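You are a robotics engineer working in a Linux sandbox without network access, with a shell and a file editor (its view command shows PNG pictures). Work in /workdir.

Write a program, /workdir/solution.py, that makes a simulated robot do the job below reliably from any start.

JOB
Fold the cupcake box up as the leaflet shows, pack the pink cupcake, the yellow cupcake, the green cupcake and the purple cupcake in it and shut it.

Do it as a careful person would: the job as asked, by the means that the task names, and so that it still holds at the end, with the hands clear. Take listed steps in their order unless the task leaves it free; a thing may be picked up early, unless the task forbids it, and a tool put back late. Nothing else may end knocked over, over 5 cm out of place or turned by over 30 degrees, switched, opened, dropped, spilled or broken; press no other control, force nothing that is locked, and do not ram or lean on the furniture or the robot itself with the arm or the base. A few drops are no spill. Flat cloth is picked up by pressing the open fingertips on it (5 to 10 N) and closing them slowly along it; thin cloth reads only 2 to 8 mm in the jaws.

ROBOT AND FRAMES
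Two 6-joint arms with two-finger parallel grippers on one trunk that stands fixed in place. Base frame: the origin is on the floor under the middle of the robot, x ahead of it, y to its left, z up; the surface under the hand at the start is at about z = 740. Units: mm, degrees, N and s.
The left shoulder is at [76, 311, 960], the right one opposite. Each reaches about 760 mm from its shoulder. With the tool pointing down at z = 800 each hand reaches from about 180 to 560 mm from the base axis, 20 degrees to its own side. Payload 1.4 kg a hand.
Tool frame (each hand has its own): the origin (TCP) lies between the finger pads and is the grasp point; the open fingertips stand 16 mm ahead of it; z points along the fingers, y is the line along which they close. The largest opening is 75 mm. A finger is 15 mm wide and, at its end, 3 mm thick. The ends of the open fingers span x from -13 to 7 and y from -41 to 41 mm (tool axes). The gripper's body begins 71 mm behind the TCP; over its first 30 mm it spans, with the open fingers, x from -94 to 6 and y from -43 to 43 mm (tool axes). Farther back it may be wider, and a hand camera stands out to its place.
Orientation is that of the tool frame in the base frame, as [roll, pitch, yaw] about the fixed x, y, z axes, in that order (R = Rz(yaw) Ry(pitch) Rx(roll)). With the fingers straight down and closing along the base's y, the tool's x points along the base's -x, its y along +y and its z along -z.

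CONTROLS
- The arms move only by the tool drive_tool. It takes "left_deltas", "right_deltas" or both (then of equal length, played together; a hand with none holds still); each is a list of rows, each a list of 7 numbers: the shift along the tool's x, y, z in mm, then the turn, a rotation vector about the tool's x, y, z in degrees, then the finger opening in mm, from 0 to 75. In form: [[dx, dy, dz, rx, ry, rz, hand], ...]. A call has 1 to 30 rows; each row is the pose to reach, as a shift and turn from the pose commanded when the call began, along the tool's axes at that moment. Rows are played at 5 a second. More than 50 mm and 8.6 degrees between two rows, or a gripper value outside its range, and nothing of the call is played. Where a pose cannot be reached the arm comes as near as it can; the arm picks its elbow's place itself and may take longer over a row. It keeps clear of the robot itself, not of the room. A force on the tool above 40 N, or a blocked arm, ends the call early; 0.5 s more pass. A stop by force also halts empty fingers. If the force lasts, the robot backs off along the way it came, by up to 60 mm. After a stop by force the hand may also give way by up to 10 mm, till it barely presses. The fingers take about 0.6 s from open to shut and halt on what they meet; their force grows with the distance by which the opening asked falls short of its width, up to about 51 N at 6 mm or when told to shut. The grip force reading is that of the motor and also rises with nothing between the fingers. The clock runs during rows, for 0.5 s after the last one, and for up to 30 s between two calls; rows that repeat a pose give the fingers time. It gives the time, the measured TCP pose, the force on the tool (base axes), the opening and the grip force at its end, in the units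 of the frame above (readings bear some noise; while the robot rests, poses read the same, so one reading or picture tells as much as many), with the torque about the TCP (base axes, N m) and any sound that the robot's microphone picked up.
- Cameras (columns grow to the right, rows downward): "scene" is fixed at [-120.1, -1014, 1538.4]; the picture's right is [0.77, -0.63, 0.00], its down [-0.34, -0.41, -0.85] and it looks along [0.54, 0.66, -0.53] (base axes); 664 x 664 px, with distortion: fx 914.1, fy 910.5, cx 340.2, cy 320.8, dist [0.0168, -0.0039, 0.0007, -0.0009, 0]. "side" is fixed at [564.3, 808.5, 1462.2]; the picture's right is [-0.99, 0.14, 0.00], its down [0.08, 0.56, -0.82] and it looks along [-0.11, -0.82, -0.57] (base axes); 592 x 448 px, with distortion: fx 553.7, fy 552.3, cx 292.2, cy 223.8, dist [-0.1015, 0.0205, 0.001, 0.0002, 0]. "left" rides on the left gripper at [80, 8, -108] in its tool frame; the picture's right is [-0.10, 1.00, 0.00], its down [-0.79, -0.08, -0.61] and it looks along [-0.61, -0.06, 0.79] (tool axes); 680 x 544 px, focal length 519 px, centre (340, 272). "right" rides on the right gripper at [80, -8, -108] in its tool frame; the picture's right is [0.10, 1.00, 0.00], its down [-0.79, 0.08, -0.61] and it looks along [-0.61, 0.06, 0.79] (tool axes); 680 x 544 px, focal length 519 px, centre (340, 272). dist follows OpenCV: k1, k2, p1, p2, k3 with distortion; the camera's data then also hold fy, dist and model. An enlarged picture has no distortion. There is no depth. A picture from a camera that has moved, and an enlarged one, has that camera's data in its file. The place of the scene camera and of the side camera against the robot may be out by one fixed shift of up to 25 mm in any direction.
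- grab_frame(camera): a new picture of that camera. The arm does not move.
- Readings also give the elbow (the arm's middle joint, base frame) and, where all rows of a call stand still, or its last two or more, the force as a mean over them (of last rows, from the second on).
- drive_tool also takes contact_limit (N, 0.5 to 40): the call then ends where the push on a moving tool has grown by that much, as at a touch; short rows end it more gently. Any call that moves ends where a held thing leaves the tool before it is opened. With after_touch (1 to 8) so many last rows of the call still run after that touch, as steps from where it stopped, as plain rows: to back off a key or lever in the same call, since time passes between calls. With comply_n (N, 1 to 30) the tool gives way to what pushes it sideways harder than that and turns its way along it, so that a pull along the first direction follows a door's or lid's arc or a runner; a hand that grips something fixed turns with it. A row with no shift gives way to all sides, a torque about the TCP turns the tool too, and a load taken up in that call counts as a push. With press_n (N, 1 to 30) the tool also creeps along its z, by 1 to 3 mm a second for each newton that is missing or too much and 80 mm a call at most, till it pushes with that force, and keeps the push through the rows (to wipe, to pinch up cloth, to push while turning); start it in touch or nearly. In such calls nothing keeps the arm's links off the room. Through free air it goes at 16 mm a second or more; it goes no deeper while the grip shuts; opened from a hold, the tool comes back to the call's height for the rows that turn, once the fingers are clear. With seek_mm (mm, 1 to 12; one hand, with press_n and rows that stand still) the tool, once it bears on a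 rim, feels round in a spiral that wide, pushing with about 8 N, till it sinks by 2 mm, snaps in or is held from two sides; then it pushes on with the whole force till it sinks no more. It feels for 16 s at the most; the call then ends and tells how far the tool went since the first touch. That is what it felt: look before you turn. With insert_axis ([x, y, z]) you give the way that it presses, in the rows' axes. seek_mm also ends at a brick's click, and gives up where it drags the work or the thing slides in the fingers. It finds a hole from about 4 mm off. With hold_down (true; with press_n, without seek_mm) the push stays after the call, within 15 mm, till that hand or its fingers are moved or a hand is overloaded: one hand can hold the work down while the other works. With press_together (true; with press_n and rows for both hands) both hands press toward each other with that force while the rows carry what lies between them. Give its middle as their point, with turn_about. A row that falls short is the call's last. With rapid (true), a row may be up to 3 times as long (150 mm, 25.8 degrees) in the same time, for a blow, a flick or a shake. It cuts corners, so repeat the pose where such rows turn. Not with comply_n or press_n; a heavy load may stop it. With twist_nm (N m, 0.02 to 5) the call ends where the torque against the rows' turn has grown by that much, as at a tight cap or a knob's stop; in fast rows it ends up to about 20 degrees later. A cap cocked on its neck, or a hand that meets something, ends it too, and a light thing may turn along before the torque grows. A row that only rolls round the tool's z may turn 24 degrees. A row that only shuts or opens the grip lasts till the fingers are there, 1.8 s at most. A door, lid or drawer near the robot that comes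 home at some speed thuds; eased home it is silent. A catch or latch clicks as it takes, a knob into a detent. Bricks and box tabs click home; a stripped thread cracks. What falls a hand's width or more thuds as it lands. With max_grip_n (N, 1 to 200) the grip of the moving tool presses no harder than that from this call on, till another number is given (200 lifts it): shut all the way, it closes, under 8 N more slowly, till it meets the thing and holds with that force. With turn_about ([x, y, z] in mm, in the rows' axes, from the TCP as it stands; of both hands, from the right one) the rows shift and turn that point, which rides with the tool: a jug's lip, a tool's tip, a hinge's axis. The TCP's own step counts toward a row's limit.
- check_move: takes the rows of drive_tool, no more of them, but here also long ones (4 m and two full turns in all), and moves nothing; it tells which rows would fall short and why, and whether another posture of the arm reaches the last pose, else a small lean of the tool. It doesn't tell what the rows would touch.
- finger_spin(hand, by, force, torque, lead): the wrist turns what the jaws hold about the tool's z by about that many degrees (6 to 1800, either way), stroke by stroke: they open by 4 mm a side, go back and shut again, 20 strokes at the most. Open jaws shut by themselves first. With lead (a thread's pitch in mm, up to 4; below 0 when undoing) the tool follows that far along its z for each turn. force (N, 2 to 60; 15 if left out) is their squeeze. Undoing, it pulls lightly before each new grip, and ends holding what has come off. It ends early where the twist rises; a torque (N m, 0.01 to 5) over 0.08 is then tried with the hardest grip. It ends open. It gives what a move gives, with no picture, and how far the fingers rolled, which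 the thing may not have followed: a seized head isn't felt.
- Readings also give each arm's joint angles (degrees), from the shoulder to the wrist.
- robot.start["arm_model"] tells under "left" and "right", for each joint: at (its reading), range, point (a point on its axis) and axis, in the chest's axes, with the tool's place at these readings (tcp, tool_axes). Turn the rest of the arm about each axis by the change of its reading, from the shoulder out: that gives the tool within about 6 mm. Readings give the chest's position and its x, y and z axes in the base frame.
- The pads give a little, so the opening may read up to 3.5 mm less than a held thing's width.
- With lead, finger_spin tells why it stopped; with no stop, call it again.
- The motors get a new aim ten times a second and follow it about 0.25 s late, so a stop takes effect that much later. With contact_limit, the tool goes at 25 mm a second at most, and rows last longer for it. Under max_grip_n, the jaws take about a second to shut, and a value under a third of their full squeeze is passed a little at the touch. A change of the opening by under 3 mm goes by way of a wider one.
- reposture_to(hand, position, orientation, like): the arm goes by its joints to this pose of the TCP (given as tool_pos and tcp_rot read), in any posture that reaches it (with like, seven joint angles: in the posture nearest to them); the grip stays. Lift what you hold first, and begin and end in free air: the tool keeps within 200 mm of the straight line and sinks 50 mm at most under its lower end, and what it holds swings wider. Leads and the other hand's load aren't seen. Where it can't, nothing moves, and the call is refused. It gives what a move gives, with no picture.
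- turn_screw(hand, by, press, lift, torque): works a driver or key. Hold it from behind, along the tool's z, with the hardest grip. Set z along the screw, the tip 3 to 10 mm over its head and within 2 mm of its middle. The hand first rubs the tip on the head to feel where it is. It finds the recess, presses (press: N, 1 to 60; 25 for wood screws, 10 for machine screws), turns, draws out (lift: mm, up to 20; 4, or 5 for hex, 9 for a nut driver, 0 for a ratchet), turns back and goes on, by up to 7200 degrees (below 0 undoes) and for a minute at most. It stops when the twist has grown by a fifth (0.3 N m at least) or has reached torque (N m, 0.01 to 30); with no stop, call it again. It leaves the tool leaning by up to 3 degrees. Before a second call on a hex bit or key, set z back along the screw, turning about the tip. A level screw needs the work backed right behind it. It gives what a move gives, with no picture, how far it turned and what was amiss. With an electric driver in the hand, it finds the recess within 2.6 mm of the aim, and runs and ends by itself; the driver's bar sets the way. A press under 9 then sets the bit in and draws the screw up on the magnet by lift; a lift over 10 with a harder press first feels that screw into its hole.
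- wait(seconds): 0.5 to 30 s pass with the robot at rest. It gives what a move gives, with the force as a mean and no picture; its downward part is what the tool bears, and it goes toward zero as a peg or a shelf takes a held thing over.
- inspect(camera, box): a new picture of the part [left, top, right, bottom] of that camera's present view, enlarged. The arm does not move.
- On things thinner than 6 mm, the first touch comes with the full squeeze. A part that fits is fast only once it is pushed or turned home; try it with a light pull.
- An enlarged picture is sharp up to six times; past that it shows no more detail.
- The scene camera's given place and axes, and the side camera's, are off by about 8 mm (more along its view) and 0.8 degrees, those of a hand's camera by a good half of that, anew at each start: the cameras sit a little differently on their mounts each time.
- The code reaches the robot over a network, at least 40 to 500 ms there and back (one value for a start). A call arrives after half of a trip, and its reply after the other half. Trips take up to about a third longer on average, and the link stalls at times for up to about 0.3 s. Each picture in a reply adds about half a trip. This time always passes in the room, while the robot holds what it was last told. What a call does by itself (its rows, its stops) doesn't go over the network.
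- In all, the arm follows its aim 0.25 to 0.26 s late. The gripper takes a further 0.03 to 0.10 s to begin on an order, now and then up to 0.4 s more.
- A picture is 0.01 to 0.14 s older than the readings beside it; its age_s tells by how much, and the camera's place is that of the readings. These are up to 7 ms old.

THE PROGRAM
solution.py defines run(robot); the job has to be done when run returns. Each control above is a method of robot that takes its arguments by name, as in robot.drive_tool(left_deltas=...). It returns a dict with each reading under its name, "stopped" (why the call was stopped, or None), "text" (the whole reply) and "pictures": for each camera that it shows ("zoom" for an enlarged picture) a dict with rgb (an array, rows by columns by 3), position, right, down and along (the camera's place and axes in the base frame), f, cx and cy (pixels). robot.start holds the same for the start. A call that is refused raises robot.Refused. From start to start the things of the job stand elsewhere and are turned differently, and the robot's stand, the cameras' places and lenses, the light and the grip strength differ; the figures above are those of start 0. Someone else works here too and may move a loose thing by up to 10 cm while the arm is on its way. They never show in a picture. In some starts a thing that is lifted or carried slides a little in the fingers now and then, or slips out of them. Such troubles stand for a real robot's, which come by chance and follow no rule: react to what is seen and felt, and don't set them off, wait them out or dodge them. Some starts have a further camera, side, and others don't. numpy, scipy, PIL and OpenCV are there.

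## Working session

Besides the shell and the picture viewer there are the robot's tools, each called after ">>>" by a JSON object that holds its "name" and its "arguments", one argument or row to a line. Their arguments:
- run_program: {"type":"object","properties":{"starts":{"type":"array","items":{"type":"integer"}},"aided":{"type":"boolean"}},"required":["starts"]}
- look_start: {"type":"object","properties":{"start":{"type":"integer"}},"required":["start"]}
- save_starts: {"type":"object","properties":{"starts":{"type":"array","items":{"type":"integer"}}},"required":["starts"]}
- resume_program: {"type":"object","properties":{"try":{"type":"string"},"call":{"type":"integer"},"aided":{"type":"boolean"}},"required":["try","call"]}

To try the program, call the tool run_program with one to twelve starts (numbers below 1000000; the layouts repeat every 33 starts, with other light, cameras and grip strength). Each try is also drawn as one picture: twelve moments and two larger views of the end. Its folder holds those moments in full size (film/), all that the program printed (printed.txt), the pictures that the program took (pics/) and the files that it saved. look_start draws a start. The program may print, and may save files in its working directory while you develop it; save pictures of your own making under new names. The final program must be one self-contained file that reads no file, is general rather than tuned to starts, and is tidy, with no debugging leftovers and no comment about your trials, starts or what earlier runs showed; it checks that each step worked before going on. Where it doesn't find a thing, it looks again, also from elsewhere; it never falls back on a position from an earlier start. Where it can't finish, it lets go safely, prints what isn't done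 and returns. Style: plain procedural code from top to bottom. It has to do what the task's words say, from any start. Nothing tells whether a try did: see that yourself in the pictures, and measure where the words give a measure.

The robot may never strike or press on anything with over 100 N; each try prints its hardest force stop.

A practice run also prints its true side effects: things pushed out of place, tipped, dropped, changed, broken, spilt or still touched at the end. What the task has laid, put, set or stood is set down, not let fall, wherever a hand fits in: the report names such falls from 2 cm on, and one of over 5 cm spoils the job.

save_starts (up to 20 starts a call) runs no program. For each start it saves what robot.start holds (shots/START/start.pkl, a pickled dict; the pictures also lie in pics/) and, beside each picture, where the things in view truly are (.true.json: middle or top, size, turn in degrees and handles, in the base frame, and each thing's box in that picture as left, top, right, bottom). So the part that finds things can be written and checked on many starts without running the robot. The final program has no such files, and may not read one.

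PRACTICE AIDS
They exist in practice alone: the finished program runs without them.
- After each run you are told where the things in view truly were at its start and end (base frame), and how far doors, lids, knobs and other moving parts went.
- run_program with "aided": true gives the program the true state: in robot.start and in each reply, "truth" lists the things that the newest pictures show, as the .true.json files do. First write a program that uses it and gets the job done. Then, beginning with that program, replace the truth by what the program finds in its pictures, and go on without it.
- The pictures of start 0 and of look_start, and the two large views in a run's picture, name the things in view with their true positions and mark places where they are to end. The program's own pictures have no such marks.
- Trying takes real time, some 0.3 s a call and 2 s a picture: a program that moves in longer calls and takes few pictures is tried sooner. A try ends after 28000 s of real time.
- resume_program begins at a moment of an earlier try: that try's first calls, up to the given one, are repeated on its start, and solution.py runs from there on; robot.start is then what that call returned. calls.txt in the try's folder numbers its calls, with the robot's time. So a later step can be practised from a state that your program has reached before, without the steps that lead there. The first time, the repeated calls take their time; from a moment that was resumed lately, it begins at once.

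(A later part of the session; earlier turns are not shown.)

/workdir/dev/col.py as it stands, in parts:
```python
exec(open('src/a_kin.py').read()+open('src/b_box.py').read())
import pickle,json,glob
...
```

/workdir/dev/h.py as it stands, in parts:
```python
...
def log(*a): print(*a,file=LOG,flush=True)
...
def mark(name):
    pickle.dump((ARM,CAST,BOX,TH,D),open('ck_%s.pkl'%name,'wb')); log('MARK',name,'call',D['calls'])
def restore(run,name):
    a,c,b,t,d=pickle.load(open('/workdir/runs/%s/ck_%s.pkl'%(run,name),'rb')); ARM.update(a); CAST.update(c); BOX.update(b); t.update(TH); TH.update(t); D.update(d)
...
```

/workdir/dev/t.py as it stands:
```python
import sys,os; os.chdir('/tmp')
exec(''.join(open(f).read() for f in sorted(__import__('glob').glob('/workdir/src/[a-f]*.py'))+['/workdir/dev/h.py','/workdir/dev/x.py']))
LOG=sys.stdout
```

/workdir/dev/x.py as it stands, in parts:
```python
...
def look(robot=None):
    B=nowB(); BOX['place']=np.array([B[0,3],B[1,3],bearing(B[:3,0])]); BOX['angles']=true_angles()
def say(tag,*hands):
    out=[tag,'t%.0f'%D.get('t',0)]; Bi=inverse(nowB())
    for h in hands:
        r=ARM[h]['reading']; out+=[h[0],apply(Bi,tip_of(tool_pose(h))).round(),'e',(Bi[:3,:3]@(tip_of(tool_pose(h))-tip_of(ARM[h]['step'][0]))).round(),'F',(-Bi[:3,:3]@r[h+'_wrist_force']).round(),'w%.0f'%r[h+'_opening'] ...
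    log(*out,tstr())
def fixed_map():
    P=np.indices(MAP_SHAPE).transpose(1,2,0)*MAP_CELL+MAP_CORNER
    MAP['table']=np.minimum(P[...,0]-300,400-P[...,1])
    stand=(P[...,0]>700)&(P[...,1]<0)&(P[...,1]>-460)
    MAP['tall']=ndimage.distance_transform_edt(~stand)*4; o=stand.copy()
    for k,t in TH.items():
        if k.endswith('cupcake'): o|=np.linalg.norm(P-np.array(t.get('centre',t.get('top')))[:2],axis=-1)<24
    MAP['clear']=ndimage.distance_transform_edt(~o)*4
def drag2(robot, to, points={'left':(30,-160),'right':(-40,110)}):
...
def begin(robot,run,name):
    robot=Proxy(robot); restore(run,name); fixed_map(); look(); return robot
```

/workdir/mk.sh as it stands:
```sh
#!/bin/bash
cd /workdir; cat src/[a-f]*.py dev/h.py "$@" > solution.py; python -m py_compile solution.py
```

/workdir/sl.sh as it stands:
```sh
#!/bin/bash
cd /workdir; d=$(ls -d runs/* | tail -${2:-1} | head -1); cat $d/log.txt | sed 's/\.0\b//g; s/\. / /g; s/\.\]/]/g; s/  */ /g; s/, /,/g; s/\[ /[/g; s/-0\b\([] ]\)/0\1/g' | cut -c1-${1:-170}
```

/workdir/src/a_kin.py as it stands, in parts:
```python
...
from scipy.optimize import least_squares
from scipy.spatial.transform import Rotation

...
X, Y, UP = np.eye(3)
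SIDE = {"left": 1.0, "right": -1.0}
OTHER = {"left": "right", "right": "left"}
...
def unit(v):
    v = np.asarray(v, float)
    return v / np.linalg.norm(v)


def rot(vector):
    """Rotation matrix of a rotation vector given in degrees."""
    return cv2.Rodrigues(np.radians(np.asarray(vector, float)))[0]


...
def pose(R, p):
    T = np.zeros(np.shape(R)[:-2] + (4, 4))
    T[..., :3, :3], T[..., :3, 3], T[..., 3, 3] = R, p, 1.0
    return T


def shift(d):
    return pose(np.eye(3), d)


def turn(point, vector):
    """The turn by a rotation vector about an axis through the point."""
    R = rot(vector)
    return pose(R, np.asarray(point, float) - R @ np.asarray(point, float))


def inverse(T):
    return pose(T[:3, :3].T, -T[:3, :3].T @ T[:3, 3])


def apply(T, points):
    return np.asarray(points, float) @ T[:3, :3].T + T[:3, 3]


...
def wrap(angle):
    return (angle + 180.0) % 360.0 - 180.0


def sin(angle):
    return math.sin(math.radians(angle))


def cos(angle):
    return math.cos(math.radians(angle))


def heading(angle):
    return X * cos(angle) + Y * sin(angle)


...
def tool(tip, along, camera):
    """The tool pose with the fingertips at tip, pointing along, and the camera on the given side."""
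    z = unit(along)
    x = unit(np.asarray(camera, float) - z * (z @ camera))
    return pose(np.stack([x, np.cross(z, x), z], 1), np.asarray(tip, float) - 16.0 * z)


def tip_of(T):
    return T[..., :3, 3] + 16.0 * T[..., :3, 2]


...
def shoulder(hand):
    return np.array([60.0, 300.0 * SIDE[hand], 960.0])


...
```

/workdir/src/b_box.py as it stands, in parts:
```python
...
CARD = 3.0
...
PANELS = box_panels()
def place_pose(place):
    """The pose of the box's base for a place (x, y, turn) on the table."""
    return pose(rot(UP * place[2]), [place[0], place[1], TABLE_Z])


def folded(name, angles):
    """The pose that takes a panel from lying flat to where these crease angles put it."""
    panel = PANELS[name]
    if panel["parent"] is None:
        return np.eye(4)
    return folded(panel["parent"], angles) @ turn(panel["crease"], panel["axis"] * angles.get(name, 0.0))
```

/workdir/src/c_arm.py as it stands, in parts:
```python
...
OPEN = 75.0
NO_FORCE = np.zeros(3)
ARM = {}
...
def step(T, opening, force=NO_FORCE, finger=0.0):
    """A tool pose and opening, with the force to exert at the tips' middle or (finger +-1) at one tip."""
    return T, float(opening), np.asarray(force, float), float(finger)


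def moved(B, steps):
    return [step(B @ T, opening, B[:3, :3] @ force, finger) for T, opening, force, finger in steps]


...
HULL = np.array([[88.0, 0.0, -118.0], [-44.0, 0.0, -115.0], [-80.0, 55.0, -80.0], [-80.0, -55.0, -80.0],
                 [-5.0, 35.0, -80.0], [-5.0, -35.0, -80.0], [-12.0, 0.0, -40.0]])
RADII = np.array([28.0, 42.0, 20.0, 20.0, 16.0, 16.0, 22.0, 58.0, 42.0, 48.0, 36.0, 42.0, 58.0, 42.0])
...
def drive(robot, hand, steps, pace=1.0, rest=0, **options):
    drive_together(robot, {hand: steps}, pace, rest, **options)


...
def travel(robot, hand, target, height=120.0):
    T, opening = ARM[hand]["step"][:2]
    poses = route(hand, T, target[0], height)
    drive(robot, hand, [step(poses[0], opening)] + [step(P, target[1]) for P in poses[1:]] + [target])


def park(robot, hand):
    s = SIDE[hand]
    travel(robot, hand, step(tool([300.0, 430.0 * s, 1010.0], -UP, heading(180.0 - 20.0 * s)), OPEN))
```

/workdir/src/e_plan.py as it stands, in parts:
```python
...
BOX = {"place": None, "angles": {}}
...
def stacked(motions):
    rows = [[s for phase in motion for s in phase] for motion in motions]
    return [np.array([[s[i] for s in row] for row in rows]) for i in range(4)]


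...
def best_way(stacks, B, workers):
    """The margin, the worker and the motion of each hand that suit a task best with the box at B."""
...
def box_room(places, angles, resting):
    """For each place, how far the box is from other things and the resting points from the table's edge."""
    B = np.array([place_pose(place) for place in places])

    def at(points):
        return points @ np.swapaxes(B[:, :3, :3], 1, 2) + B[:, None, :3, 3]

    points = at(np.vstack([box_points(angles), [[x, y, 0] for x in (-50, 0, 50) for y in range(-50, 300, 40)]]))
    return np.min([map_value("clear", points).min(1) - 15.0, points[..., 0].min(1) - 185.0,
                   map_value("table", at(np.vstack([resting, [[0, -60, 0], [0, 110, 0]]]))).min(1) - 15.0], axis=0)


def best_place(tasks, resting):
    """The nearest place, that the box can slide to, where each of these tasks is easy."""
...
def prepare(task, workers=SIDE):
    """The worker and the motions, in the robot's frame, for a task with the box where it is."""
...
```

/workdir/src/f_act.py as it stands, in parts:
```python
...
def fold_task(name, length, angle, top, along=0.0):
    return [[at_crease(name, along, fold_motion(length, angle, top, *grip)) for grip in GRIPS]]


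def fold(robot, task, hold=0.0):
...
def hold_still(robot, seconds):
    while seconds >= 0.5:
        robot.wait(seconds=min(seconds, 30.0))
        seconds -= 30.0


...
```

>>> {"name": "resume_program", "arguments": {
  "try": "042_start10",
  "call": 49,
  "aided": true
}}

```text
start 10: the program crashed; ended at 148 s after 5 calls; force stops 0; side effects: none; picture: runs/044_start10/film.png
truly, at the start (base frame, mm): cupcake box middle [413.0, -6.0, 741.0], turned 173.0 degrees; pink cupcake middle [633.0, 80.0, 761.0], turned -125.0 degrees; cupcake box inside top [413.0, -8.0, 743.0], turned 173.0 degrees; yellow cupcake middle [400.0, 282.0, 761.0], turned 117.0 degrees; green cupcake middle [640.0, 235.0, 761.0], turned -166.0 degrees; purple cupcake middle [444.0, 352.0, 761.0], turned 5.0 degrees; cupcake box right back ear middle [297.0, -99.0, 741.0], turned to 0.0 degrees (shut 90.0, open 0.0); cupcake box right side middle [311.0, 7.0, 741.0], turned to -0.0 degrees (shut 90.0, open 0.0); cupcake box back wall middle [399.0, -113.0, 741.0], turned to -0.0 degrees (shut 90.0, open 0.0); cupcake box right lid wing middle [293.0, -207.0, 741.0], turned to 0.0 degrees (shut 90.0, open 0.0); cupcake box right front ear middle [325.0, 114.0, 741.0], turned to -0.0 degrees (shut 90.0, open 0.0); cupcake box lid middle [385.0, -215.0, 741.0], turned to -0.0 degrees (shut 90.0, open 0.0); cupcake box front wall middle [427.0, 101.0, 741.0], turned to -0.0 degrees (shut 90.0, open 0.0); cupcake box inner wall middle [435.0, 160.0, 741.0], turned to -0.0 degrees (shut 90.0, open 0.0); cupcake box wall top middle [431.0, 131.0, 741.0], turned to -0.0 degrees (shut 90.0, open 0.0); cupcake box left back ear middle [501.0, -126.0, 741.0],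 turned to 0.0 degrees (shut 90.0, open 0.0)
truly, at the end (base frame, mm): cupcake box middle [384.0, -39.0, 742.0], turned 133.0 degrees; pink cupcake middle [633.0, 80.0, 761.0], turned -125.0 degrees; cupcake box inside top [383.0, -41.0, 743.0], turned 133.0 degrees; yellow cupcake middle [400.0, 282.0, 761.0], turned 117.0 degrees; green cupcake middle [640.0, 235.0, 761.0], turned -166.0 degrees; purple cupcake middle [444.0, 352.0, 761.0], turned 5.0 degrees; cupcake box inner wall middle [507.0, 75.0, 742.0], turned to 0.1 degrees (shut 90.0, open 0.0); cupcake box wall top middle [485.0, 55.0, 742.0], turned to -0.1 degrees (shut 90.0, open 0.0); cupcake box front wall middle [463.0, 34.0, 742.0], turned to 0.0 degrees (shut 90.0, open 0.0); cupcake box back wall middle [305.0, -113.0, 742.0], turned to 0.1 degrees (shut 90.0, open 0.0); cupcake box right front ear middle [392.0, 109.0, 742.0], turned to 0.0 degrees (shut 90.0, open 0.0); cupcake box left back ear middle [375.0, -188.0, 747.0], turned to 0.3 degrees (shut 90.0, open 0.0); cupcake box left front ear middle [532.0, -41.0, 747.0], turned to 0.1 degrees (shut 90.0, open 0.0); cupcake box left side middle [454.0, -115.0, 747.0], turned to 12.5 degrees (shut 90.0, open 0.0); cupcake box lid middle [229.0, -183.0, 741.0], turned to -0.2 degrees (shut 90.0, open 0.0); cupcake box left lid wing middle [290.0, -253.0, 742.0], turned to 1.3 degrees (shut 90.0, open 0.0)
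truly, parts that move: cupcake box right back ear turns from 90 (shut) to 0 (open) degrees: 0 at the start, 0 to 0.2 on the way, 0.2 at the end; cupcake box right side turns from 90 (shut) to 0 (open) degrees: -0 at the start, -0 to 0.6 on the way, 0.6 at the end; cupcake box back wall turns from 90 (shut) to 0 (open) degrees: -0 at the start, -0 to 0.1 on the way, 0.1 at the end; cupcake box right lid wing turns from 90 (shut) to 0 (open) degrees: 0 at the start, 0 to 0 on the way, 0 at the end; cupcake box right front ear turns from 90 (shut) to 0 (open) degrees: -0 at the start, -0 to -0 on the way, 0 at the end; cupcake box lid turns from 90 (shut) to 0 (open) degrees: -0 at the start, -0.2 to -0 on the way, -0.2 at the end; cupcake box front wall turns from 90 (shut) to 0 (open) degrees: -0 at the start, -0 to 0.8 on the way, 0 at the end; cupcake box inner wall turns from 90 (shut) to 0 (open) degrees: -0 at the start, -0 to 0.2 on the way, 0.1 at the end
Traceback (most recent call last):
  File "solution.py", line 843, in run
    park(robot,'left'); drag2(robot,(420,-40,112)); log(BOX['place']); mark('d3')
                        ~~~~~^^^^^^^^^^^^^^^^^^^^^
  File "solution.py", line 838, in drag2
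    drive_together(robot, plans, .4); say('dragged', *points); look()
    ~~~~~~~~~~~~~~^^^^^^^^^^^^^^^^^^
  File "solution.py", line 325, in drive_together
    raise Trouble("an arm was held up: %s" % (reading["stopped"] or "it fell short"))
<run_path>.Trouble: an arm was held up: stopped in row 4 (left hand): the arm was blocked; the commanded pose is now the measured one
```

```bash
cd /workdir; ./sl.sh 250
```

```text
left [37.3 33.4 29 24.1 18.5 11.6 -0.1]
right [40.9 38.3 33.8 29.8 26.4 23.7 21.7]
 ODD ['stops so far: 1','stopped in row 4 (left hand): the arm was blocked; the commanded pose is now the measured one']
```

```bash
cd /workdir; cat > dev/e16.py <<'E'
def run(robot):
    robot=begin(robot,'042_start10','l1')
    park(robot,'left'); drag2(robot,(415,-70,110),{'left':(50,-120),'right':(-40,110)}); log(BOX['place']); mark('d3')
    for hold in (0,60,120):
        look(); fold(robot,fold_task('left side',53.5,BOX['angles']['left side'],120),hold); mark('f%d'%hold)
    hold_still(robot,60); say('later')
E
cat >> dev/x.py <<'E'
def guarded(f):
    def g(robot):
        try: f(robot)
        except Trouble as e: log('TROUBLE',e); say('end')
    return g
E
echo "run=guarded(run)" > dev/g.py; sed -i 's#"\$@" > solution#"$@" dev/g.py > solution#' mk.sh; ./mk.sh dev/x.py dev/e16.py
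```

```text
(no output)
```

>>> {"name": "resume_program", "arguments": {
  "try": "042_start10",
  "call": 49,
  "aided": true
}}

```text
start 10: the program ran to its end; ended at 439 s after 29 calls; force stops 0; side effects: none; picture: runs/045_start10/film.png
truly, at the start (base frame, mm): cupcake box middle [413.0, -6.0, 741.0], turned 173.0 degrees; pink cupcake middle [633.0, 80.0, 761.0], turned -125.0 degrees; cupcake box inside top [413.0, -8.0, 743.0], turned 173.0 degrees; yellow cupcake middle [400.0, 282.0, 761.0], turned 117.0 degrees; green cupcake middle [640.0, 235.0, 761.0], turned -166.0 degrees; purple cupcake middle [444.0, 352.0, 761.0], turned 5.0 degrees; cupcake box right back ear middle [297.0, -99.0, 741.0], turned to 0.0 degrees (shut 90.0, open 0.0); cupcake box right side middle [311.0, 7.0, 741.0], turned to -0.0 degrees (shut 90.0, open 0.0); cupcake box back wall middle [399.0, -113.0, 741.0], turned to -0.0 degrees (shut 90.0, open 0.0); cupcake box right lid wing middle [293.0, -207.0, 741.0], turned to 0.0 degrees (shut 90.0, open 0.0); cupcake box right front ear middle [325.0, 114.0, 741.0], turned to -0.0 degrees (shut 90.0, open 0.0); cupcake box lid middle [385.0, -215.0, 741.0], turned to -0.0 degrees (shut 90.0, open 0.0); cupcake box front wall middle [427.0, 101.0, 741.0], turned to -0.0 degrees (shut 90.0, open 0.0); cupcake box inner wall middle [435.0, 160.0, 741.0], turned to -0.0 degrees (shut 90.0, open 0.0); cupcake box wall top middle [431.0, 131.0, 741.0], turned to -0.0 degrees (shut 90.0, open 0.0); cupcake box left back ear middle [501.0, -126.0, 741.0], turned to 0.0 degrees (shut 90.0, open 0.0)
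truly, at the end (base frame, mm): cupcake box middle [406.0, -54.0, 742.0], turned 124.0 degrees; pink cupcake middle [633.0, 80.0, 761.0], turned -125.0 degrees; cupcake box inside top [405.0, -55.0, 743.0], turned 124.0 degrees; yellow cupcake middle [400.0, 282.0, 761.0], turned 117.0 degrees; green cupcake middle [640.0, 235.0, 761.0], turned -166.0 degrees; purple cupcake middle [444.0, 352.0, 761.0], turned 5.0 degrees; cupcake box left side middle [454.0, -124.0, 767.0], turned to 70.4 degrees (shut 90.0, open 0.0); cupcake box left back ear middle [366.0, -185.0, 767.0], turned to 0.3 degrees (shut 90.0, open 0.0); cupcake box left front ear middle [543.0, -63.0, 767.0], turned to 0.1 degrees (shut 90.0, open 0.0); cupcake box back wall middle [317.0, -115.0, 742.0], turned to -0.2 degrees (shut 90.0, open 0.0); cupcake box front wall middle [496.0, 7.0, 742.0], turned to 0.1 degrees (shut 90.0, open 0.0); cupcake box wall top middle [520.0, 24.0, 742.0], turned to 0.4 degrees (shut 90.0, open 0.0); cupcake box inner wall middle [545.0, 41.0, 742.0], turned to 0.0 degrees (shut 90.0, open 0.0); cupcake box right side middle [348.0, 31.0, 742.0], turned to 0.5 degrees (shut 90.0, open 0.0); cupcake box left lid wing middle [281.0, -251.0, 742.0], turned to 1.1 degrees (shut 90.0, open 0.0); cupcake box lid middle [232.0, -173.0, 741.0], turned to -0.4 degrees (shut 90.0, open 0.0)
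truly, parts that move: cupcake box right back ear turns from 90 (shut) to 0 (open) degrees: 0 at the start, 0 to 0.2 on the way, 0.1 at the end; cupcake box right side turns from 90 (shut) to 0 (open) degrees: -0 at the start, -0 to 0.6 on the way, 0.5 at the end; cupcake box back wall turns from 90 (shut) to 0 (open) degrees: -0 at the start, -1 to 0.2 on the way, -0.2 at the end; cupcake box right lid wing turns from 90 (shut) to 0 (open) degrees: 0 at the start, 0 to 0 on the way, 0 at the end; cupcake box right front ear turns from 90 (shut) to 0 (open) degrees: -0 at the start, -0 to 0.3 on the way, 0.2 at the end; cupcake box lid turns from 90 (shut) to 0 (open) degrees: -0 at the start, -0.5 to -0 on the way, -0.4 at the end; cupcake box front wall turns from 90 (shut) to 0 (open) degrees: -0 at the start, -0 to 0.8 on the way, 0.1 at the end; cupcake box inner wall turns from 90 (shut) to 0 (open) degrees: -0 at the start, -0 to 0.1 on the way, 0 at the end
```

```bash
cd /workdir; ./sl.sh 250
```

```text
left [38.4 36.5 33 29 24.5 19.3 13 ]
right [40.9 37.3 31.8 26.8 22.4 18.8 16 ]
dragged t148 l [-5 -133 82] e [1 0 -2] F [-1 -1 1] w0 r [-26 115 82] e [-1 2 -2] F [0 1 0] w0 box(409,-68,742,126 t0) F=0 lw=1 
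[400.4 -56.9 127 ]
MARK d3 call 54
 way right [np.int64(9)] margin 16
under t156 r [-113 -1 24] e [-7 -1 1] F [3 2 -1] w45 
closed t160 r [-113 3 27] e [1 1 -2] F [0 1 -2] w2 box(408,-64,742,126 t0) ls=37 
bent t164 r [-59 1 37] e [2 0 -2] F [1 -1 -3] w2 box(407,-62,741,125 t0) ls=118 
left t168 r [-110 5 82] e [0 2 -3] F [-2 -2 0] w30 box(408,-62,742,126 t1) ls=59 B=-1 
MARK f0 call 60
 way right [np.int64(7)] margin 16
under t172 r [-81 0 29] e [-2 0 0] F [1 2 0] w45 box(407,-61,742,126 t1) 
closed t174 r [-83 1 28] e [-3 0 -3] F [1 1 -1] w2 box(410,-62,742,125 t0) ls=81 B=0 
bent t177 r [-65 2 25] e [2 2 -2] F [1 2 -3] w2 box(404,-58,741,126 t0) ls=119 
left t242 r [-105 2 68] e [0 1 -5] F [0 0 1] w30 box(408,-57,742,125 t1) ls=70 B=-1 
MARK f60 call 67
 way right [np.int64(7)] margin 16
under t246 r [-76 -1 30] e [-1 -1 2] F [0 1 1] w45 box(406,-55,742,125 t0) 
closed t248 r [-77 0 29] e [-3 3 -2] F [1 2 -1] w2 box(408,-59,741,124 t0) ls=92 B=0 
bent t251 r [-65 1 25] e [0 3 -2] F [1 1 -2] w2 box(404,-55,741,125 t0) ls=119 
left t377 r [-104 0 69] e [0 1 -4] F [0 0 1] w30 box(406,-54,742,124 t0) ls=70 
MARK f120 call 76
later t438 
```

```bash
cd /workdir
cat > src/f_act.py <<'E'


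# ---------------------------------------------------------------- motions at the box

GRIPS = [(slant, camera) for slant in (-25, -10, 5, 20, 35) for camera in (1, -1)]
LENGTH = {name: float(((panel["outline"] - panel["crease"]) @ panel["out"]).max()) for name, panel in PANELS.items()}


def surface_points(panel):
    low, high = panel["outline"].min(0), panel["outline"].max(0)
    xs, ys = (np.linspace(low[i], high[i], 2 + int((high[i] - low[i]) / 18.0)) for i in (0, 1))
    outline = panel["outline"][:, :2].astype(np.float32)
    return np.array([(x, y, CARD / 2) for x in xs for y in ys if cv2.pointPolygonTest(outline, (x, y), True) > -1.0])


SURFACE = {name: surface_points(panel) for name, panel in PANELS.items()}


def box_cloud(**changes):
    angles = {**BOX["angles"], **changes}
    return np.vstack([apply(folded(name, angles), points) for name, points in SURFACE.items()])


def clear_of(cloud, motions, phases=slice(None)):
    """The motions in which the body of the hand keeps off these points."""
    tree = cKDTree(cloud)
    gaps = [min((tree.query(apply(s[0], HULL))[0] - RADII[:len(HULL)])[:-1].min() for phase in motion[phases] for s in phase)
            for motion in motions]
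    return [motion for motion, gap in zip(motions, gaps) if gap >= min(4.0, max(gaps))]


def crease_frame(name, along=0.0):
    """A frame on a panel's crease: x is the way out when the panel lies flat, z the way that it folds."""
    panel = PANELS[name]
    frame = pose(np.stack([panel["out"], -panel["axis"], UP], 1), panel["crease"] - panel["axis"] * along)
    return folded(panel["parent"], BOX["angles"]) @ frame


def framed(frame, motion):
    return [moved(frame, phase) for phase in motion]


def ray(angle):
    return X * cos(angle) + UP * sin(angle)


def finger_step(point, lean, slant, camera, opening, force=NO_FORCE):
    """A step, in a crease's frame, with the end of the outer finger's pad at the point.

    The tool leans outwards, and slants along the crease towards its camera."""
    back = ray(90.0 - lean)
    T = tool(point + back * 6.5 * abs(sin(slant)), -back * cos(slant) - Y * camera * sin(slant), Y * camera)
    sign = np.sign(T[0, 1])
    return step(shift(-sign * opening / 2 * T[:3, 1]) @ T, opening, force, sign)


def rest_after(angle):
    """About where a crease springs back to after it was folded this far."""
    return 0.56 * angle - 6.0


def fold_motion(length, angle, top, slant, camera):
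    """Slips a finger under a raised flap, pinches it and turns it; past 125 degrees the outer fingertip presses it down."""
    turned = min(top, 125.0)
    lean = float(np.clip(70.0 - angle, 90.0 - turned, 50.0))
    back, level = ray(90.0 - lean), 90.0 - lean
    held = min(20.0, (length * sin(angle) - 3.0 * sin(lean) - 1.0) / cos(lean) / cos(level - angle))

    def fork(a, opening, offset=NO_FORCE, force=0.0):
        point = length * ray(a) + 1.5 * ray(a - 90.0) - back * held * cos(level - a)
        return finger_step(point + offset, lean, slant, camera, opening, -UP * force)

    def on_flap(a, opening=0.0, force=0.0, tool_lean=None, off=0.0, lift=0.0):
        point = (length - held) * ray(a) + off * ray(a - 90.0) + UP * lift
        return finger_step(point, 90.0 - a if tool_lean is None else tool_lean, slant, camera, opening, -UP * force)

    rest = rest_after(top)
    bend = [on_flap(a, force=4.0) for a in np.linspace(level, turned, 5)[1:]]
    leave = [on_flap((top + rest) / 2, force=1.0), on_flap(rest + 10.0), on_flap(rest + 10.0, 36.0, off=18.0),
             on_flap(rest + 10.0, 36.0, off=18.0, lift=50.0)]
    if top > turned:
        bend += [on_flap(128.0, 24.0, 5.0, -22.0, 1.5), on_flap(135.0, 36.0, 5.0, -8.0, 1.5), on_flap((135.0 + top) / 2, 36.0, 6.0, -3.0, 1.5),
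                 on_flap(top, 36.0, 6.0 if top < 175.0 else 10.0, -1.0, 4.5 if top >= 175.0 else 1.5)]
        leave = [on_flap(a, 45.0, 0.0, 0.0, 1.5) for a in (150.0, 120.0, rest - 20.0)] + [on_flap(rest - 20.0, 45.0, 0.0, 0.0, 1.5, 50.0)]
    return [[fork(angle, 45.0, X * 12.0 + back * 40.0 + UP * 20.0)],
            [fork(angle, 45.0, X * 12.0 + back * 15.0), fork(angle, 45.0, X * 12.0), fork(angle, 45.0, -X * 2.0)],
            [fork(a, held * sin(level - a) + 1.0, force=3.0) for a in np.linspace(angle, level, 3)] + [on_flap(level, force=3.0)],
            bend, leave]


def fold_task(name, top):
    motions = [framed(crease_frame(name), fold_motion(LENGTH[name], BOX["angles"][name], top, *grip)) for grip in GRIPS]
    return [clear_of(box_cloud(**{name: 0.0}), motions)]


def pinch_pose(point, way, slant, camera):
    """The tool reaching along way over a flat panel's edge, with its tips at the point and a finger on either face."""
    return tool(point, rot(UP * slant * camera) @ way, np.cross(UP, way) * camera)


def pinch_motion(poses, back=(), opening=36.0):
    """Pinches a panel with the tool at the first pose, takes it through the rest and back, and lets go."""
    last = [*poses, *back][-1]
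    return [[step(poses[0] @ shift(-UP * 50.0), opening)], [step(poses[0], opening)], [step(poses[0], 0.0)],
            [step(T, 0.0) for T in poses[1:]],
            [step(T, 0.0) for T in back] + [step(last, opening), step(last @ shift(-UP * 50.0), opening)]]


def wall_pinch(name, along, slant, camera, depth=20.0):
    panel = PANELS[name]
    return pinch_pose(panel["crease"] + panel["out"] * (LENGTH[name] - depth) - panel["axis"] * along, -panel["out"], slant, camera)


def press_motions(point, force):
    """Ways to hold the card down at a point with the shut fingertips."""
    motions = []
    for lean, way in [(0, 0)] + [(lean, way) for lean in (18, 34) for way in range(0, 360, 45)]:
        for roll in range(0, 360, 90):
            T = tool(point, -UP * cos(lean) - heading(way) * sin(lean), heading(way + roll))
            T = shift(UP * (np.abs(T[2, :2]) @ [6.5, 3.0])) @ T
            above = step(shift(UP * 25.0) @ T @ shift(-UP * 40.0), 0.0)
            motions.append([[above], [step(T, 0.0), step(T, 0.0, force)], [step(T, 0.0), above]])
    return motions


def hold_flat(name, tilts, sideways=0.0):
    """Ways to hold a flap on the table, clear of the rest of the box as it is tilted about the flap's crease."""
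    panel = PANELS[name]
    cloud = np.vstack([apply(turn(panel["crease"], -panel["axis"] * a), box_cloud(**{name: a})) for a in tilts])
    point = panel["crease"] + panel["out"] * (LENGTH[name] * 0.6) + UP * CARD / 2
    return clear_of(cloud, press_motions(point, -UP * 16.0 - panel["out"] * sideways))


def lift_motion(length, top, slant, camera, lower):
    """Lifts the edge of a flat part, length beyond the crease, by the friction of the shut tips pushing against it."""
    def at(angle, gap=0.0, height=0.0, push=0.0, down=0.0):
        return finger_step(ray(angle) * (length + 3.0 + gap) + UP * (height - 1.2), 4.0, slant, camera, 0.0, -ray(angle) * push - UP * down)

    arc = [at(a, push=7.0) for a in np.linspace(0.0, top, 8)]
    leave = arc[-2:0:-2] + [at(4.0), at(4.0, 15.0), at(4.0, 15.0, 60.0)] if lower else [at(top), at(top - 30.0, 5.0), at(top - 30.0, 30.0, 30.0)]
    return [[at(0.0, 12.0, 50.0)], [at(0.0, 12.0), at(0.0, 12.0, down=4.0), at(0.0, push=9.0, down=4.0)], [], arc, leave]


def lever_task(name, opposite, top=45.0):
    """Breaks a flap's crease: one hand holds the flap down, the other lifts the far edge of the flat card."""
    frame = crease_frame(name) @ turn(NO_FORCE, UP * 180.0)
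    length = np.linalg.norm(PANELS[name]["crease"] - PANELS[opposite]["crease"]) + LENGTH[opposite]
    return [[framed(frame, lift_motion(length, top, slant, camera, True)) for slant in (-20, -10, 0, 10, 20) for camera in (1, -1)],
            hold_flat(name, (top / 2, top), 3.0)]


def tilt_task(name, wall, top=50.0):
    """Breaks a flap's crease: one hand holds the flap down, the other lifts the box by a standing wall."""
    panel, rest = PANELS[name], BOX["angles"][wall]
    unfold = 0.7 * max(0.0, -panel["out"] @ PANELS[wall]["out"])
    motions = []
    for grip in GRIPS:
        poses = [turn(panel["crease"], -panel["axis"] * a) @ folded(wall, {**BOX["angles"], wall: max(rest, 75.0) - unfold * a})
                 @ wall_pinch(wall, 0.0, *grip) for a in np.linspace(0.0, top, 6)]
        motions.append(pinch_motion(poses, poses[-2::-2]))
    return [motions, hold_flat(name, (top / 2, top))]


def ear_task(name, top):
    """One hand pinches an ear from above and turns it inwards, the other keeps the box from turning along."""
    panel, angle = PANELS[name], BOX["angles"][name]
    up = PANELS[panel["parent"]]["out"]
    motions = []
    for slant in (-15, 0, 15):
        T = pinch_pose(panel["crease"] + panel["out"] * 40.0 + up * 3.0, -up, slant, np.cross(up, UP) @ -panel["out"])
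        poses = [folded(name, {**BOX["angles"], name: a}) @ T for a in [*np.linspace(angle, top, 8), (top + 90.0) / 2, min(top, 90.0)]]
        motions.append(pinch_motion(poses[:8], poses[8:], 30.0))
    places = [(0, 190), (0, 270)] if "front" in name else [(0, -170), (0, 310), (-50 * up[0], -120)]
    return [motions, clear_of(box_cloud(), [motion for x, y in places for motion in press_motions([x, y, CARD], -UP * 10.0)])]


def front_task(top=80.0):
    """One hand holds the base down, the other lifts the front wall by the edge between its tabs."""
    motions = [framed(crease_frame("front"), lift_motion(112.2, top, slant, camera, False)) for slant in (-20, -10, 0, 10, 20) for camera in (1, -1)]
    return [motions, clear_of(box_cloud(), [motion for y in (30, 55) for motion in press_motions([0, y, CARD], -UP * 18.0 - Y * 3.0)])]


# ---------------------------------------------------------------- carrying the motions out

def hold_still(robot, seconds):
    while seconds >= 0.5:
        robot.wait(seconds=min(seconds, 30.0))
        seconds -= 30.0


def make_way(robot, hand):
    if not np.allclose(ARM[hand]["step"][0], parked(hand)[0]):
        park(robot, hand)


def perform(robot, task, hold=0.0, pace=0.5):
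    """Does a task: the worker comes near, takes hold, works and leaves, while the helper, if any, holds the box down."""
    hand, (above, near, take, work, leave), *help = prepare(task)
    helper = OTHER[hand]
    make_way(robot, helper)
    if help:
        make_way(robot, hand)
        travel(robot, helper, help[0][0][0])
        drive(robot, helper, help[0][1], 0.5); say("hold", helper)
    travel(robot, hand, above[0])
    drive(robot, hand, near, 0.35); say("near", hand)
    if take:
        drive(robot, hand, take, 0.2, rest=3); say("take", hand)
    for i in range(0, len(work), 3):
        drive(robot, hand, work[i:i + 3], pace); say("work", hand)
    hold_still(robot, hold)
    drive(robot, hand, leave, 0.6); say("left", hand)
    if help:
        drive(robot, helper, help[0][2], 0.6); say("free")


def carry(robot, goal):
    """Slides the box to a place by a wall that stands, in several goes if need be."""
    for _ in range(4):
        here, angles = BOX["place"], BOX["angles"]
        way = goal - here
        way[2] = wrap(way[2])
        if np.abs(way).max() < 6.0:
            return
        walls = [name for name in ("left side", "right side") if 50.0 < angles[name] < 115.0]
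        for share in (1.0, 0.6, 0.3):
            moves = [inverse(place_pose(here)) @ place_pose(here + way * share * t) for t in np.linspace(0, 1, 5)]
            task = [[pinch_motion([M @ folded(wall, {wall: max(angles[wall], 70.0)}) @ wall_pinch(wall, along, *grip) for M in moves])
                     for wall in walls for along in (-40, 40) for grip in GRIPS]]
            if best_way([stacked(task[0])], place_pose(here), SIDE)[0] > 3.0:
                break
        perform(robot, task)
        look(robot)


def upright(hand, point, lean=12.0):
    """A tool pose with its tips at the point, leaning towards its own shoulder."""
    out = unit((point - shoulder(hand)) * [1, 1, 0])
    return tool(point, out * sin(lean) - UP * cos(lean), -out)
E
python - <<'E'
import re
s=open('src/a_kin.py').read(); s=s.replace("from scipy.spatial.transform","from scipy.spatial import cKDTree\nfrom scipy.spatial.transform"); open('src/a_kin.py','w').write(s)
s=open('src/c_arm.py').read(); i=s.index('def park(')
s=s[:i]+'''def parked(hand):
    return step(tool([300.0, 430.0 * SIDE[hand], 1010.0], -UP, heading(180.0 - 20.0 * SIDE[hand])), OPEN)


def park(robot, hand):
    travel(robot, hand, parked(hand))
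'''
open('src/c_arm.py','w').write(s)
s=open('src/e_plan.py').read()
s=s.replace("at(np.vstack([resting, [[0, -60, 0], [0, 110, 0]]]))).min(1) - 15.0","at(np.vstack([resting, [[0, -20, 0], [0, 90, 0]]]))).min(1) - 10.0").replace("points[..., 0].min(1) - 185.0","points[..., 0].min(1) - 130.0")
open('src/e_plan.py','w').write(s)
E
cat >> dev/x.py <<'E'
def job(robot,make,*a,hold=0,pace=.5,move=True,**k):
    look(); t=_time.time(); task=make(*a,**k); log('==',make.__name__,a,[len(x) for x in task])
    if move:
        rest=[[-60,0,0],[60,0,0]]
        p=best_place([task],np.array(rest)); log('   place',BOX['place'].round(),'->',p.round(),'%.1fs'%(_time.time()-t))
        carry(robot,p); task=make(*a,**k)
    perform(robot,task,hold,pace); look()
E
cat > dev/e16.py <<'E'
def run(robot):
    robot=begin(robot,'045_start10','f0')
    job(robot,tilt_task,'right side','left side'); mark('tq')
    job(robot,fold_task,'right side',178); mark('fq')
    job(robot,fold_task,'left side',178); mark('fp')
E
./mk.sh dev/x.py dev/e16.py; cat > dev/t3.py <<'E'
exec(open('/workdir/dev/t.py').read())
restore('045_start10','f0'); fixed_map(); look()
def tst(make,*a):
    t=_time.time(); task=make(*a); t1=_time.time(); p=best_place([task],np.array([[-60,0,0],[60,0,0]])); print(make.__name__,a,[len(x) for x in task],p,best_way([stacked(m) for m in task],place_pose(p),SIDE),'%.1f %.1f'%(t1-t,_time.time()-t1))
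tst(tilt_task,'right side','left side'); BOX['angles']['right side']=14; tst(fold_task,'right side',178); BOX['angles']['right side']=90;tst(fold_task,'left side',178)
BOX['angles']['left side']=90
for e in ('left front ear','right front ear','left back ear','right back ear'): tst(ear_task,e,155); BOX['angles'][e]=88
tst(front_task); tst(lever_task,'left wing','right wing'); tst(lever_task,'right wing','left wing')
E
python dev/t3.py
```

```text
tilt_task ('right side', 'left side') [10, 36] [440. -60. 127.] (np.float64(14.839971025884266), 'right', [np.int64(0), np.int64(23)]) 0.1 0.3
fold_task ('right side', 178) [10] [ 480. -100.  142.] (np.float64(15.691125373337435), 'right', [np.int64(6)]) 0.1 0.2
fold_task ('left side', 178) [10] [440. -60. 127.] (np.float64(15.68629290137104), 'right', [np.int64(7)]) 0.1 0.1
ear_task ('left front ear', 155) [3, 129] [440. -60.  52.] (np.float64(15.548803215209626), 'right', [np.int64(0), np.int64(39)]) 0.1 0.4
ear_task ('right front ear', 155) [3, 129] [440. -60. 127.] (np.float64(15.663534474995888), 'left', [np.int64(0), np.int64(47)]) 0.1 0.2
ear_task ('left back ear', 155) [3, 187] [480. -60.  52.] (np.float64(13.64125838599567), 'right', [np.int64(0), np.int64(99)]) 0.1 0.5
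ear_task ('right back ear', 155) [3, 187] [440.  20. 142.] (np.float64(12.917075748205296), 'left', [np.int64(0), np.int64(115)]) 0.1 0.3
front_task () [10, 95] [400. -60. 142.] (np.float64(14.989792179238023), 'left', [np.int64(8), np.int64(87)]) 0.1 0.2
lever_task ('left wing', 'right wing') [10, 40] [480. -60.  82.] (np.float64(12.621158083388645), 'left', [np.int64(0), np.int64(37)]) 0.1 0.6
lever_task ('right wing', 'left wing') [10, 40] [480. -60.  97.] (np.float64(14.895984088780034), 'right', [np.int64(1), np.int64(38)]) 0.1 0.4
```

>>> {"name": "resume_program", "arguments": {
  "try": "045_start10",
  "call": 60,
  "aided": true
}}

```text
start 10: the program crashed; ended at 226 s after 34 calls; force stops 0; side effects: none; picture: runs/046_start10/film.png
truly, at the start (base frame, mm): cupcake box middle [413.0, -6.0, 741.0], turned 173.0 degrees; pink cupcake middle [633.0, 80.0, 761.0], turned -125.0 degrees; cupcake box inside top [413.0, -8.0, 743.0], turned 173.0 degrees; yellow cupcake middle [400.0, 282.0, 761.0], turned 117.0 degrees; green cupcake middle [640.0, 235.0, 761.0], turned -166.0 degrees; purple cupcake middle [444.0, 352.0, 761.0], turned 5.0 degrees; cupcake box right back ear middle [297.0, -99.0, 741.0], turned to 0.0 degrees (shut 90.0, open 0.0); cupcake box right side middle [311.0, 7.0, 741.0], turned to -0.0 degrees (shut 90.0, open 0.0); cupcake box back wall middle [399.0, -113.0, 741.0], turned to -0.0 degrees (shut 90.0, open 0.0); cupcake box right lid wing middle [293.0, -207.0, 741.0], turned to 0.0 degrees (shut 90.0, open 0.0); cupcake box right front ear middle [325.0, 114.0, 741.0], turned to -0.0 degrees (shut 90.0, open 0.0); cupcake box lid middle [385.0, -215.0, 741.0], turned to -0.0 degrees (shut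 90.0, open 0.0); cupcake box front wall middle [427.0, 101.0, 741.0], turned to -0.0 degrees (shut 90.0, open 0.0); cupcake box inner wall middle [435.0, 160.0, 741.0], turned to -0.0 degrees (shut 90.0, open 0.0); cupcake box wall top middle [431.0, 131.0, 741.0], turned to -0.0 degrees (shut 90.0, open 0.0); cupcake box left back ear middle [501.0, -126.0, 741.0], turned to 0.0 degrees (shut 90.0, open 0.0)
truly, at the end (base frame, mm): cupcake box middle [445.0, -63.0, 742.0], turned 126.0 degrees; pink cupcake middle [633.0, 80.0, 761.0], turned -125.0 degrees; cupcake box inside top [443.0, -64.0, 743.0], turned 126.0 degrees; yellow cupcake middle [400.0, 282.0, 761.0], turned 117.0 degrees; green cupcake middle [640.0, 235.0, 761.0], turned -166.0 degrees; purple cupcake middle [444.0, 352.0, 761.0], turned 5.0 degrees; cupcake box left side middle [501.0, -140.0, 760.0], turned to 45.4 degrees (shut 90.0, open 0.0); cupcake box right side middle [384.0, 20.0, 742.0], turned to -0.0 degrees (shut 90.0, open 0.0); cupcake box left back ear middle [414.0, -203.0, 760.0], turned to 0.3 degrees (shut 90.0, open 0.0); cupcake box right front ear middle [471.0, 83.0, 742.0], turned to 0.6 degrees (shut 90.0, open 0.0); cupcake box right back ear middle [297.0, -43.0, 742.0], turned to 0.4 degrees (shut 90.0, open 0.0); cupcake box left front ear middle [588.0, -77.0, 760.0], turned to 0.1 degrees (shut 90.0, open 0.0); cupcake box back wall middle [357.0, -127.0, 742.0], turned to 0.1 degrees (shut 90.0, open 0.0); cupcake box front wall middle [532.0, 0.0, 742.0], turned to 0.0 degrees (shut 90.0, open 0.0); cupcake box wall top middle [557.0, 18.0, 742.0], turned to 0.5 degrees (shut 90.0, open 0.0); cupcake box left lid wing middle [326.0, -264.0, 742.0], turned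 to 1.3 degrees (shut 90.0, open 0.0)
truly, parts that move: cupcake box right back ear turns from 90 (shut) to 0 (open) degrees: 0 at the start, 0 to 0.4 on the way, 0.4 at the end; cupcake box right side turns from 90 (shut) to 0 (open) degrees: -0 at the start, -0.1 to 0.8 on the way, -0 at the end; cupcake box back wall turns from 90 (shut) to 0 (open) degrees: -0 at the start, -0.9 to 0.3 on the way, 0.1 at the end; cupcake box right lid wing turns from 90 (shut) to 0 (open) degrees: 0 at the start, 0 to 0 on the way, 0 at the end; cupcake box right front ear turns from 90 (shut) to 0 (open) degrees: -0 at the start, -0 to 0.6 on the way, 0.6 at the end; cupcake box lid turns from 90 (shut) to 0 (open) degrees: -0 at the start, -0.5 to -0 on the way, -0.2 at the end; cupcake box front wall turns from 90 (shut) to 0 (open) degrees: -0 at the start, -0 to 0.8 on the way, 0 at the end; cupcake box inner wall turns from 90 (shut) to 0 (open) degrees: -0 at the start, -0 to 0.1 on the way, 0.1 at the end
Traceback (most recent call last):
  File "solution.py", line 997, in g
    try: f(robot)
         ~^^^^^^^
  File "solution.py", line 1010, in run
    job(robot,fold_task,'right side',178); mark('fq')
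    ~~~^^^^^^^^^^^^^^^^^^^^^^^^^^^^^^^^^^
  File "solution.py", line 1005, in job
    carry(robot,p); task=make(*a,**k)
    ~~~~~^^^^^^^^^
  File "solution.py", line 905, in carry
    if best_way([stacked(task[0])], place_pose(here), SIDE)[0] > 3.0:
       ~~~~~~~~^^^^^^^^^^^^^^^^^^^^^^^^^^^^^^^^^^^^^^^^^^^^
  File "solution.py", line 616, in best_way
    margin, balls = ease(worker, stacks[0], B)
                    ~~~~^^^^^^^^^^^^^^^^^^^^^^
  File "solution.py", line 595, in ease
    T, force = B @ stack[0], stack[2] @ B[:3, :3].T
               ~~^~~~~~~~~~
ValueError: matmul: Input operand 1 has a mismatch in its core dimension 0, with gufunc signature (n?,k),(k,m?)->(n?,m?) (size 0 is different from 4)
```

```bash
cd /workdir; ./sl.sh 250
```

```text
== tilt_task ('right side','left side') [10,36]
 place [399 -51 127] -> [440 -60 127] 0.2s
 way right [np.int64(0)] margin 16
near t171 r [-88 40 35] e [0 0 2] F [1 0 -1] w36 
take t173 r [-91 39 35] e [0 -1 2] F [1 0 -1] w2 box(408,-59,741,125 t0) ls=70 B=0 
work t174 r [-94 39 35] e [2 0 2] F [0 -1 0] w2 box(435,-63,742,125 t0) 
work t175 r [-94 41 35] e [2 0 2] F [-2 -2 0] w2 box(445,-65,742,126 t0) 
left t177 r [-110 64 74] e [1 0 -2] F [1 0 0] w36 box(446,-65,742,126 t0) ls=59 
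 way right [np.int64(0)] margin 16
near t180 r [-88 40 36] e [0 0 3] F [0 -1 0] w36 
take t182 r [-92 40 37] e [0 0 4] F [0 -1 -1] w2 box(443,-61,742,126 t0) ls=70 
work t183 r [-94 40 37] e [3 -2 4] F [-1 -2 -1] w2 box(444,-62,742,126 t0) 
work t184 r [-94 40 37] e [2 -1 4] F [-1 -1 0] w2 box(445,-64,742,126 t0) 
left t185 r [-112 63 73] e [0 1 -3] F [0 -1 2] w36 ls=59 
 way right [np.int64(0)] margin 16
near t188 r [-88 40 34] e [0 0 1] F [-1 -3 0] w36 
take t190 r [-93 40 36] e [0 -2 3] F [-1 0 -2] w2 box(443,-59,741,126 t0) ls=69 
work t191 r [-94 39 36] e [3 -3 3] F [0 1 0] w2 box(444,-61,742,126 t0) 
work t192 r [-94 40 36] e [3 -2 3] F [0 -1 0] w2 box(445,-63,742,126 t0) 
left t193 r [-112 65 73] e [0 1 -2] F [1 1 1] w36 ls=59 
 way right [np.int64(0)] margin 16
near t196 r [-88 41 35] e [0 1 2] F [-1 -3 -1] w36 
take t198 r [-92 40 37] e [1 -1 4] F [-1 -1 -2] w2 box(443,-58,741,126 t0) ls=69 
work t200 r [-94 41 36] e [3 -1 3] F [0 -2 0] w2 box(444,-61,741,126 t0) 
work t200 r [-94 41 37] e [3 -1 4] F [0 0 0] w2 box(445,-63,742,126 t0) 
left t202 r [-112 65 73] e [1 1 -3] F [0 1 0] w36 ls=59 
 way right [np.int64(0),np.int64(33)] margin 15
hold t211 l [112 -2 0] e [4 -2 -5] F [-1 0 -14] w0 
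near t216 r [-101 8 43] e [-16 8 9] F [3 -3 -4] w36 box(445,-63,741,126 t0) ls=41 rs=0 
take t217 r [-90 -2 42] e [-5 -2 9] F [-1 -1 -1] w0 ls=45 
work t219 r [-62 1 109] e [-2 1 -3] F [0 -1 1] w0 
work t220 r [-23 0 149] e [-1 0 -3] F [0 2 0] w0 
left t224 r [-98 20 77] e [-2 -1 -1] F [1 2 0] w36 
free t226 box(445,-63,742,126 t0) 
MARK tq call 94
== fold_task ('right side',178) [10]
 place [436 -51 127] -> [480 -140 127] 0.2s
```

```bash
cd /workdir; python - <<'E'
s=open('src/f_act.py').read()
a=s.index('def pinch_motion'); b=s.index('def wall_pinch')
s=s[:a]+'''def pinch_motion(poses, back=(), opening=40.0, aside=0.0):
    """Pinches a panel with the tool at the first pose, takes it through the rest and back, and lets go.

    While it is free, the panel's edge stands aside along the tool's y."""
    first, last = (T @ shift(Y * aside) for T in (poses[0], [*poses, *back][-1]))
    return [[step(first @ shift(-UP * 50.0), opening)], [step(first, opening)], [step(poses[0], 0.0)],
            [step(T, 0.0) for T in poses[1:]],
            [step(T, 0.0) for T in back] + [step(last, opening), step(last @ shift(-UP * 50.0), opening)]]


def wall_motion(wall, along, grip, moves, angles, undo=False):
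    """Takes a standing wall by its top, and the box through these moves with the wall at these angles."""
    poses = [M @ folded(wall, {**BOX["angles"], wall: a}) @ wall_pinch(wall, along, *grip) for M, a in zip(moves, angles)]
    aside = apply(inverse(poses[0]) @ folded(wall, BOX["angles"]), tip_of(wall_pinch(wall, along, *grip, 5.0)))[1]
    return pinch_motion(poses, poses[-2::-1] if undo else (), aside=aside)


'''+s[b:]
a=s.index('    motions = []\n    for grip in GRIPS:\n        poses = [turn('); b=s.index('    return [motions, hold_flat(name, (top / 2, top))]')
s=s[:a]+'''    tilts = np.linspace(0.0, top, 6)
    moves = [turn(panel["crease"], -panel["axis"] * a) for a in tilts]
    motions = [wall_motion(wall, 0.0, grip, moves, max(rest, 80.0) - unfold * tilts, True) for grip in GRIPS]
'''+s[b:]
s=s.replace('''[[pinch_motion([M @ folded(wall, {wall: max(angles[wall], 70.0)}) @ wall_pinch(wall, along, *grip) for M in moves])
                     for wall''','''[[wall_motion(wall, along, grip, moves, [max(angles[wall], 75.0)] * 5) for wall''')
s=s.replace("if np.abs(way).max() < 6.0:","if np.abs(way * [1, 1, 3]).max() < 16.0:").replace("if 50.0 < angles[name] < 115.0","if 40.0 < angles[name] < 115.0")
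open('src/f_act.py','w').write(s)
E
./mk.sh dev/x.py dev/e16.py; cat >> dev/h.py <<'E'
E
```

```text
(no output)
```

>>> {"name": "resume_program", "arguments": {
  "try": "045_start10",
  "call": 60,
  "aided": true
}}

```text
start 10: the program ran to its end; ended at 251 s after 37 calls; force stops 0; side effects: none; picture: runs/047_start10/film.png
truly, at the start (base frame, mm): cupcake box middle [413.0, -6.0, 741.0], turned 173.0 degrees; pink cupcake middle [633.0, 80.0, 761.0], turned -125.0 degrees; cupcake box inside top [413.0, -8.0, 743.0], turned 173.0 degrees; yellow cupcake middle [400.0, 282.0, 761.0], turned 117.0 degrees; green cupcake middle [640.0, 235.0, 761.0], turned -166.0 degrees; purple cupcake middle [444.0, 352.0, 761.0], turned 5.0 degrees; cupcake box right back ear middle [297.0, -99.0, 741.0], turned to 0.0 degrees (shut 90.0, open 0.0); cupcake box right side middle [311.0, 7.0, 741.0], turned to -0.0 degrees (shut 90.0, open 0.0); cupcake box back wall middle [399.0, -113.0, 741.0], turned to -0.0 degrees (shut 90.0, open 0.0); cupcake box right lid wing middle [293.0, -207.0, 741.0], turned to 0.0 degrees (shut 90.0, open 0.0); cupcake box right front ear middle [325.0, 114.0, 741.0], turned to -0.0 degrees (shut 90.0, open 0.0); cupcake box lid middle [385.0, -215.0, 741.0], turned to -0.0 degrees (shut 90.0, open 0.0); cupcake box front wall middle [427.0, 101.0, 741.0], turned to -0.0 degrees (shut 90.0, open 0.0); cupcake box inner wall middle [435.0, 160.0, 741.0], turned to -0.0 degrees (shut 90.0, open 0.0); cupcake box wall top middle [431.0, 131.0, 741.0], turned to -0.0 degrees (shut 90.0, open 0.0); cupcake box left back ear middle [501.0, -126.0, 741.0], turned to 0.0 degrees (shut 90.0, open 0.0)
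truly, at the end (base frame, mm): cupcake box middle [468.0, -106.0, 742.0], turned 110.0 degrees; pink cupcake middle [633.0, 80.0, 761.0], turned -125.0 degrees; cupcake box inside top [466.0, -106.0, 743.0], turned 110.0 degrees; yellow cupcake middle [400.0, 282.0, 761.0], turned 117.0 degrees; green cupcake middle [640.0, 235.0, 761.0], turned -166.0 degrees; purple cupcake middle [444.0, 352.0, 761.0], turned 5.0 degrees; cupcake box left side middle [498.0, -190.0, 765.0], turned to 60.6 degrees (shut 90.0, open 0.0); cupcake box left back ear middle [396.0, -226.0, 765.0], turned to 0.3 degrees (shut 90.0, open 0.0); cupcake box left front ear middle [599.0, -154.0, 765.0], turned to 0.1 degrees (shut 90.0, open 0.0); cupcake box back wall middle [366.0, -142.0, 742.0], turned to 0.0 degrees (shut 90.0, open 0.0); cupcake box front wall middle [570.0, -69.0, 742.0], turned to 0.0 degrees (shut 90.0, open 0.0); cupcake box wall top middle [598.0, -59.0, 742.0], turned to 0.4 degrees (shut 90.0, open 0.0); cupcake box right side middle [437.0, -19.0, 763.0], turned to 55.4 degrees (shut 90.0, open 0.0); cupcake box inner wall middle [626.0, -49.0, 742.0], turned to 0.0 degrees (shut 90.0, open 0.0); cupcake box left lid wing middle [297.0, -265.0, 742.0], turned to 1.3 degrees (shut 90.0, open 0.0); cupcake box right back ear middle [336.0, -56.0, 764.0], turned to 0.6 degrees (shut 90.0, open 0.0)
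truly, parts that move: cupcake box right back ear turns from 90 (shut) to 0 (open) degrees: 0 at the start, 0 to 0.7 on the way, 0.6 at the end; cupcake box right side turns from 90 (shut) to 0 (open) degrees: -0 at the start, -0.1 to 101.7 on the way, 55.4 at the end; cupcake box back wall turns from 90 (shut) to 0 (open) degrees: -0 at the start, -1.3 to 0.3 on the way, 0 at the end; cupcake box right lid wing turns from 90 (shut) to 0 (open) degrees: 0 at the start, 0 to 0.1 on the way, 0.1 at the end; cupcake box right front ear turns from 90 (shut) to 0 (open) degrees: -0 at the start, -0 to 0.4 on the way, 0.3 at the end; cupcake box lid turns from 90 (shut) to 0 (open) degrees: -0 at the start, -0.5 to -0 on the way, -0.2 at the end; cupcake box front wall turns from 90 (shut) to 0 (open) degrees: -0 at the start, -0 to 0.7 on the way, 0 at the end; cupcake box inner wall turns from 90 (shut) to 0 (open) degrees: -0 at the start, -0 to 0.1 on the way, 0 at the end
```

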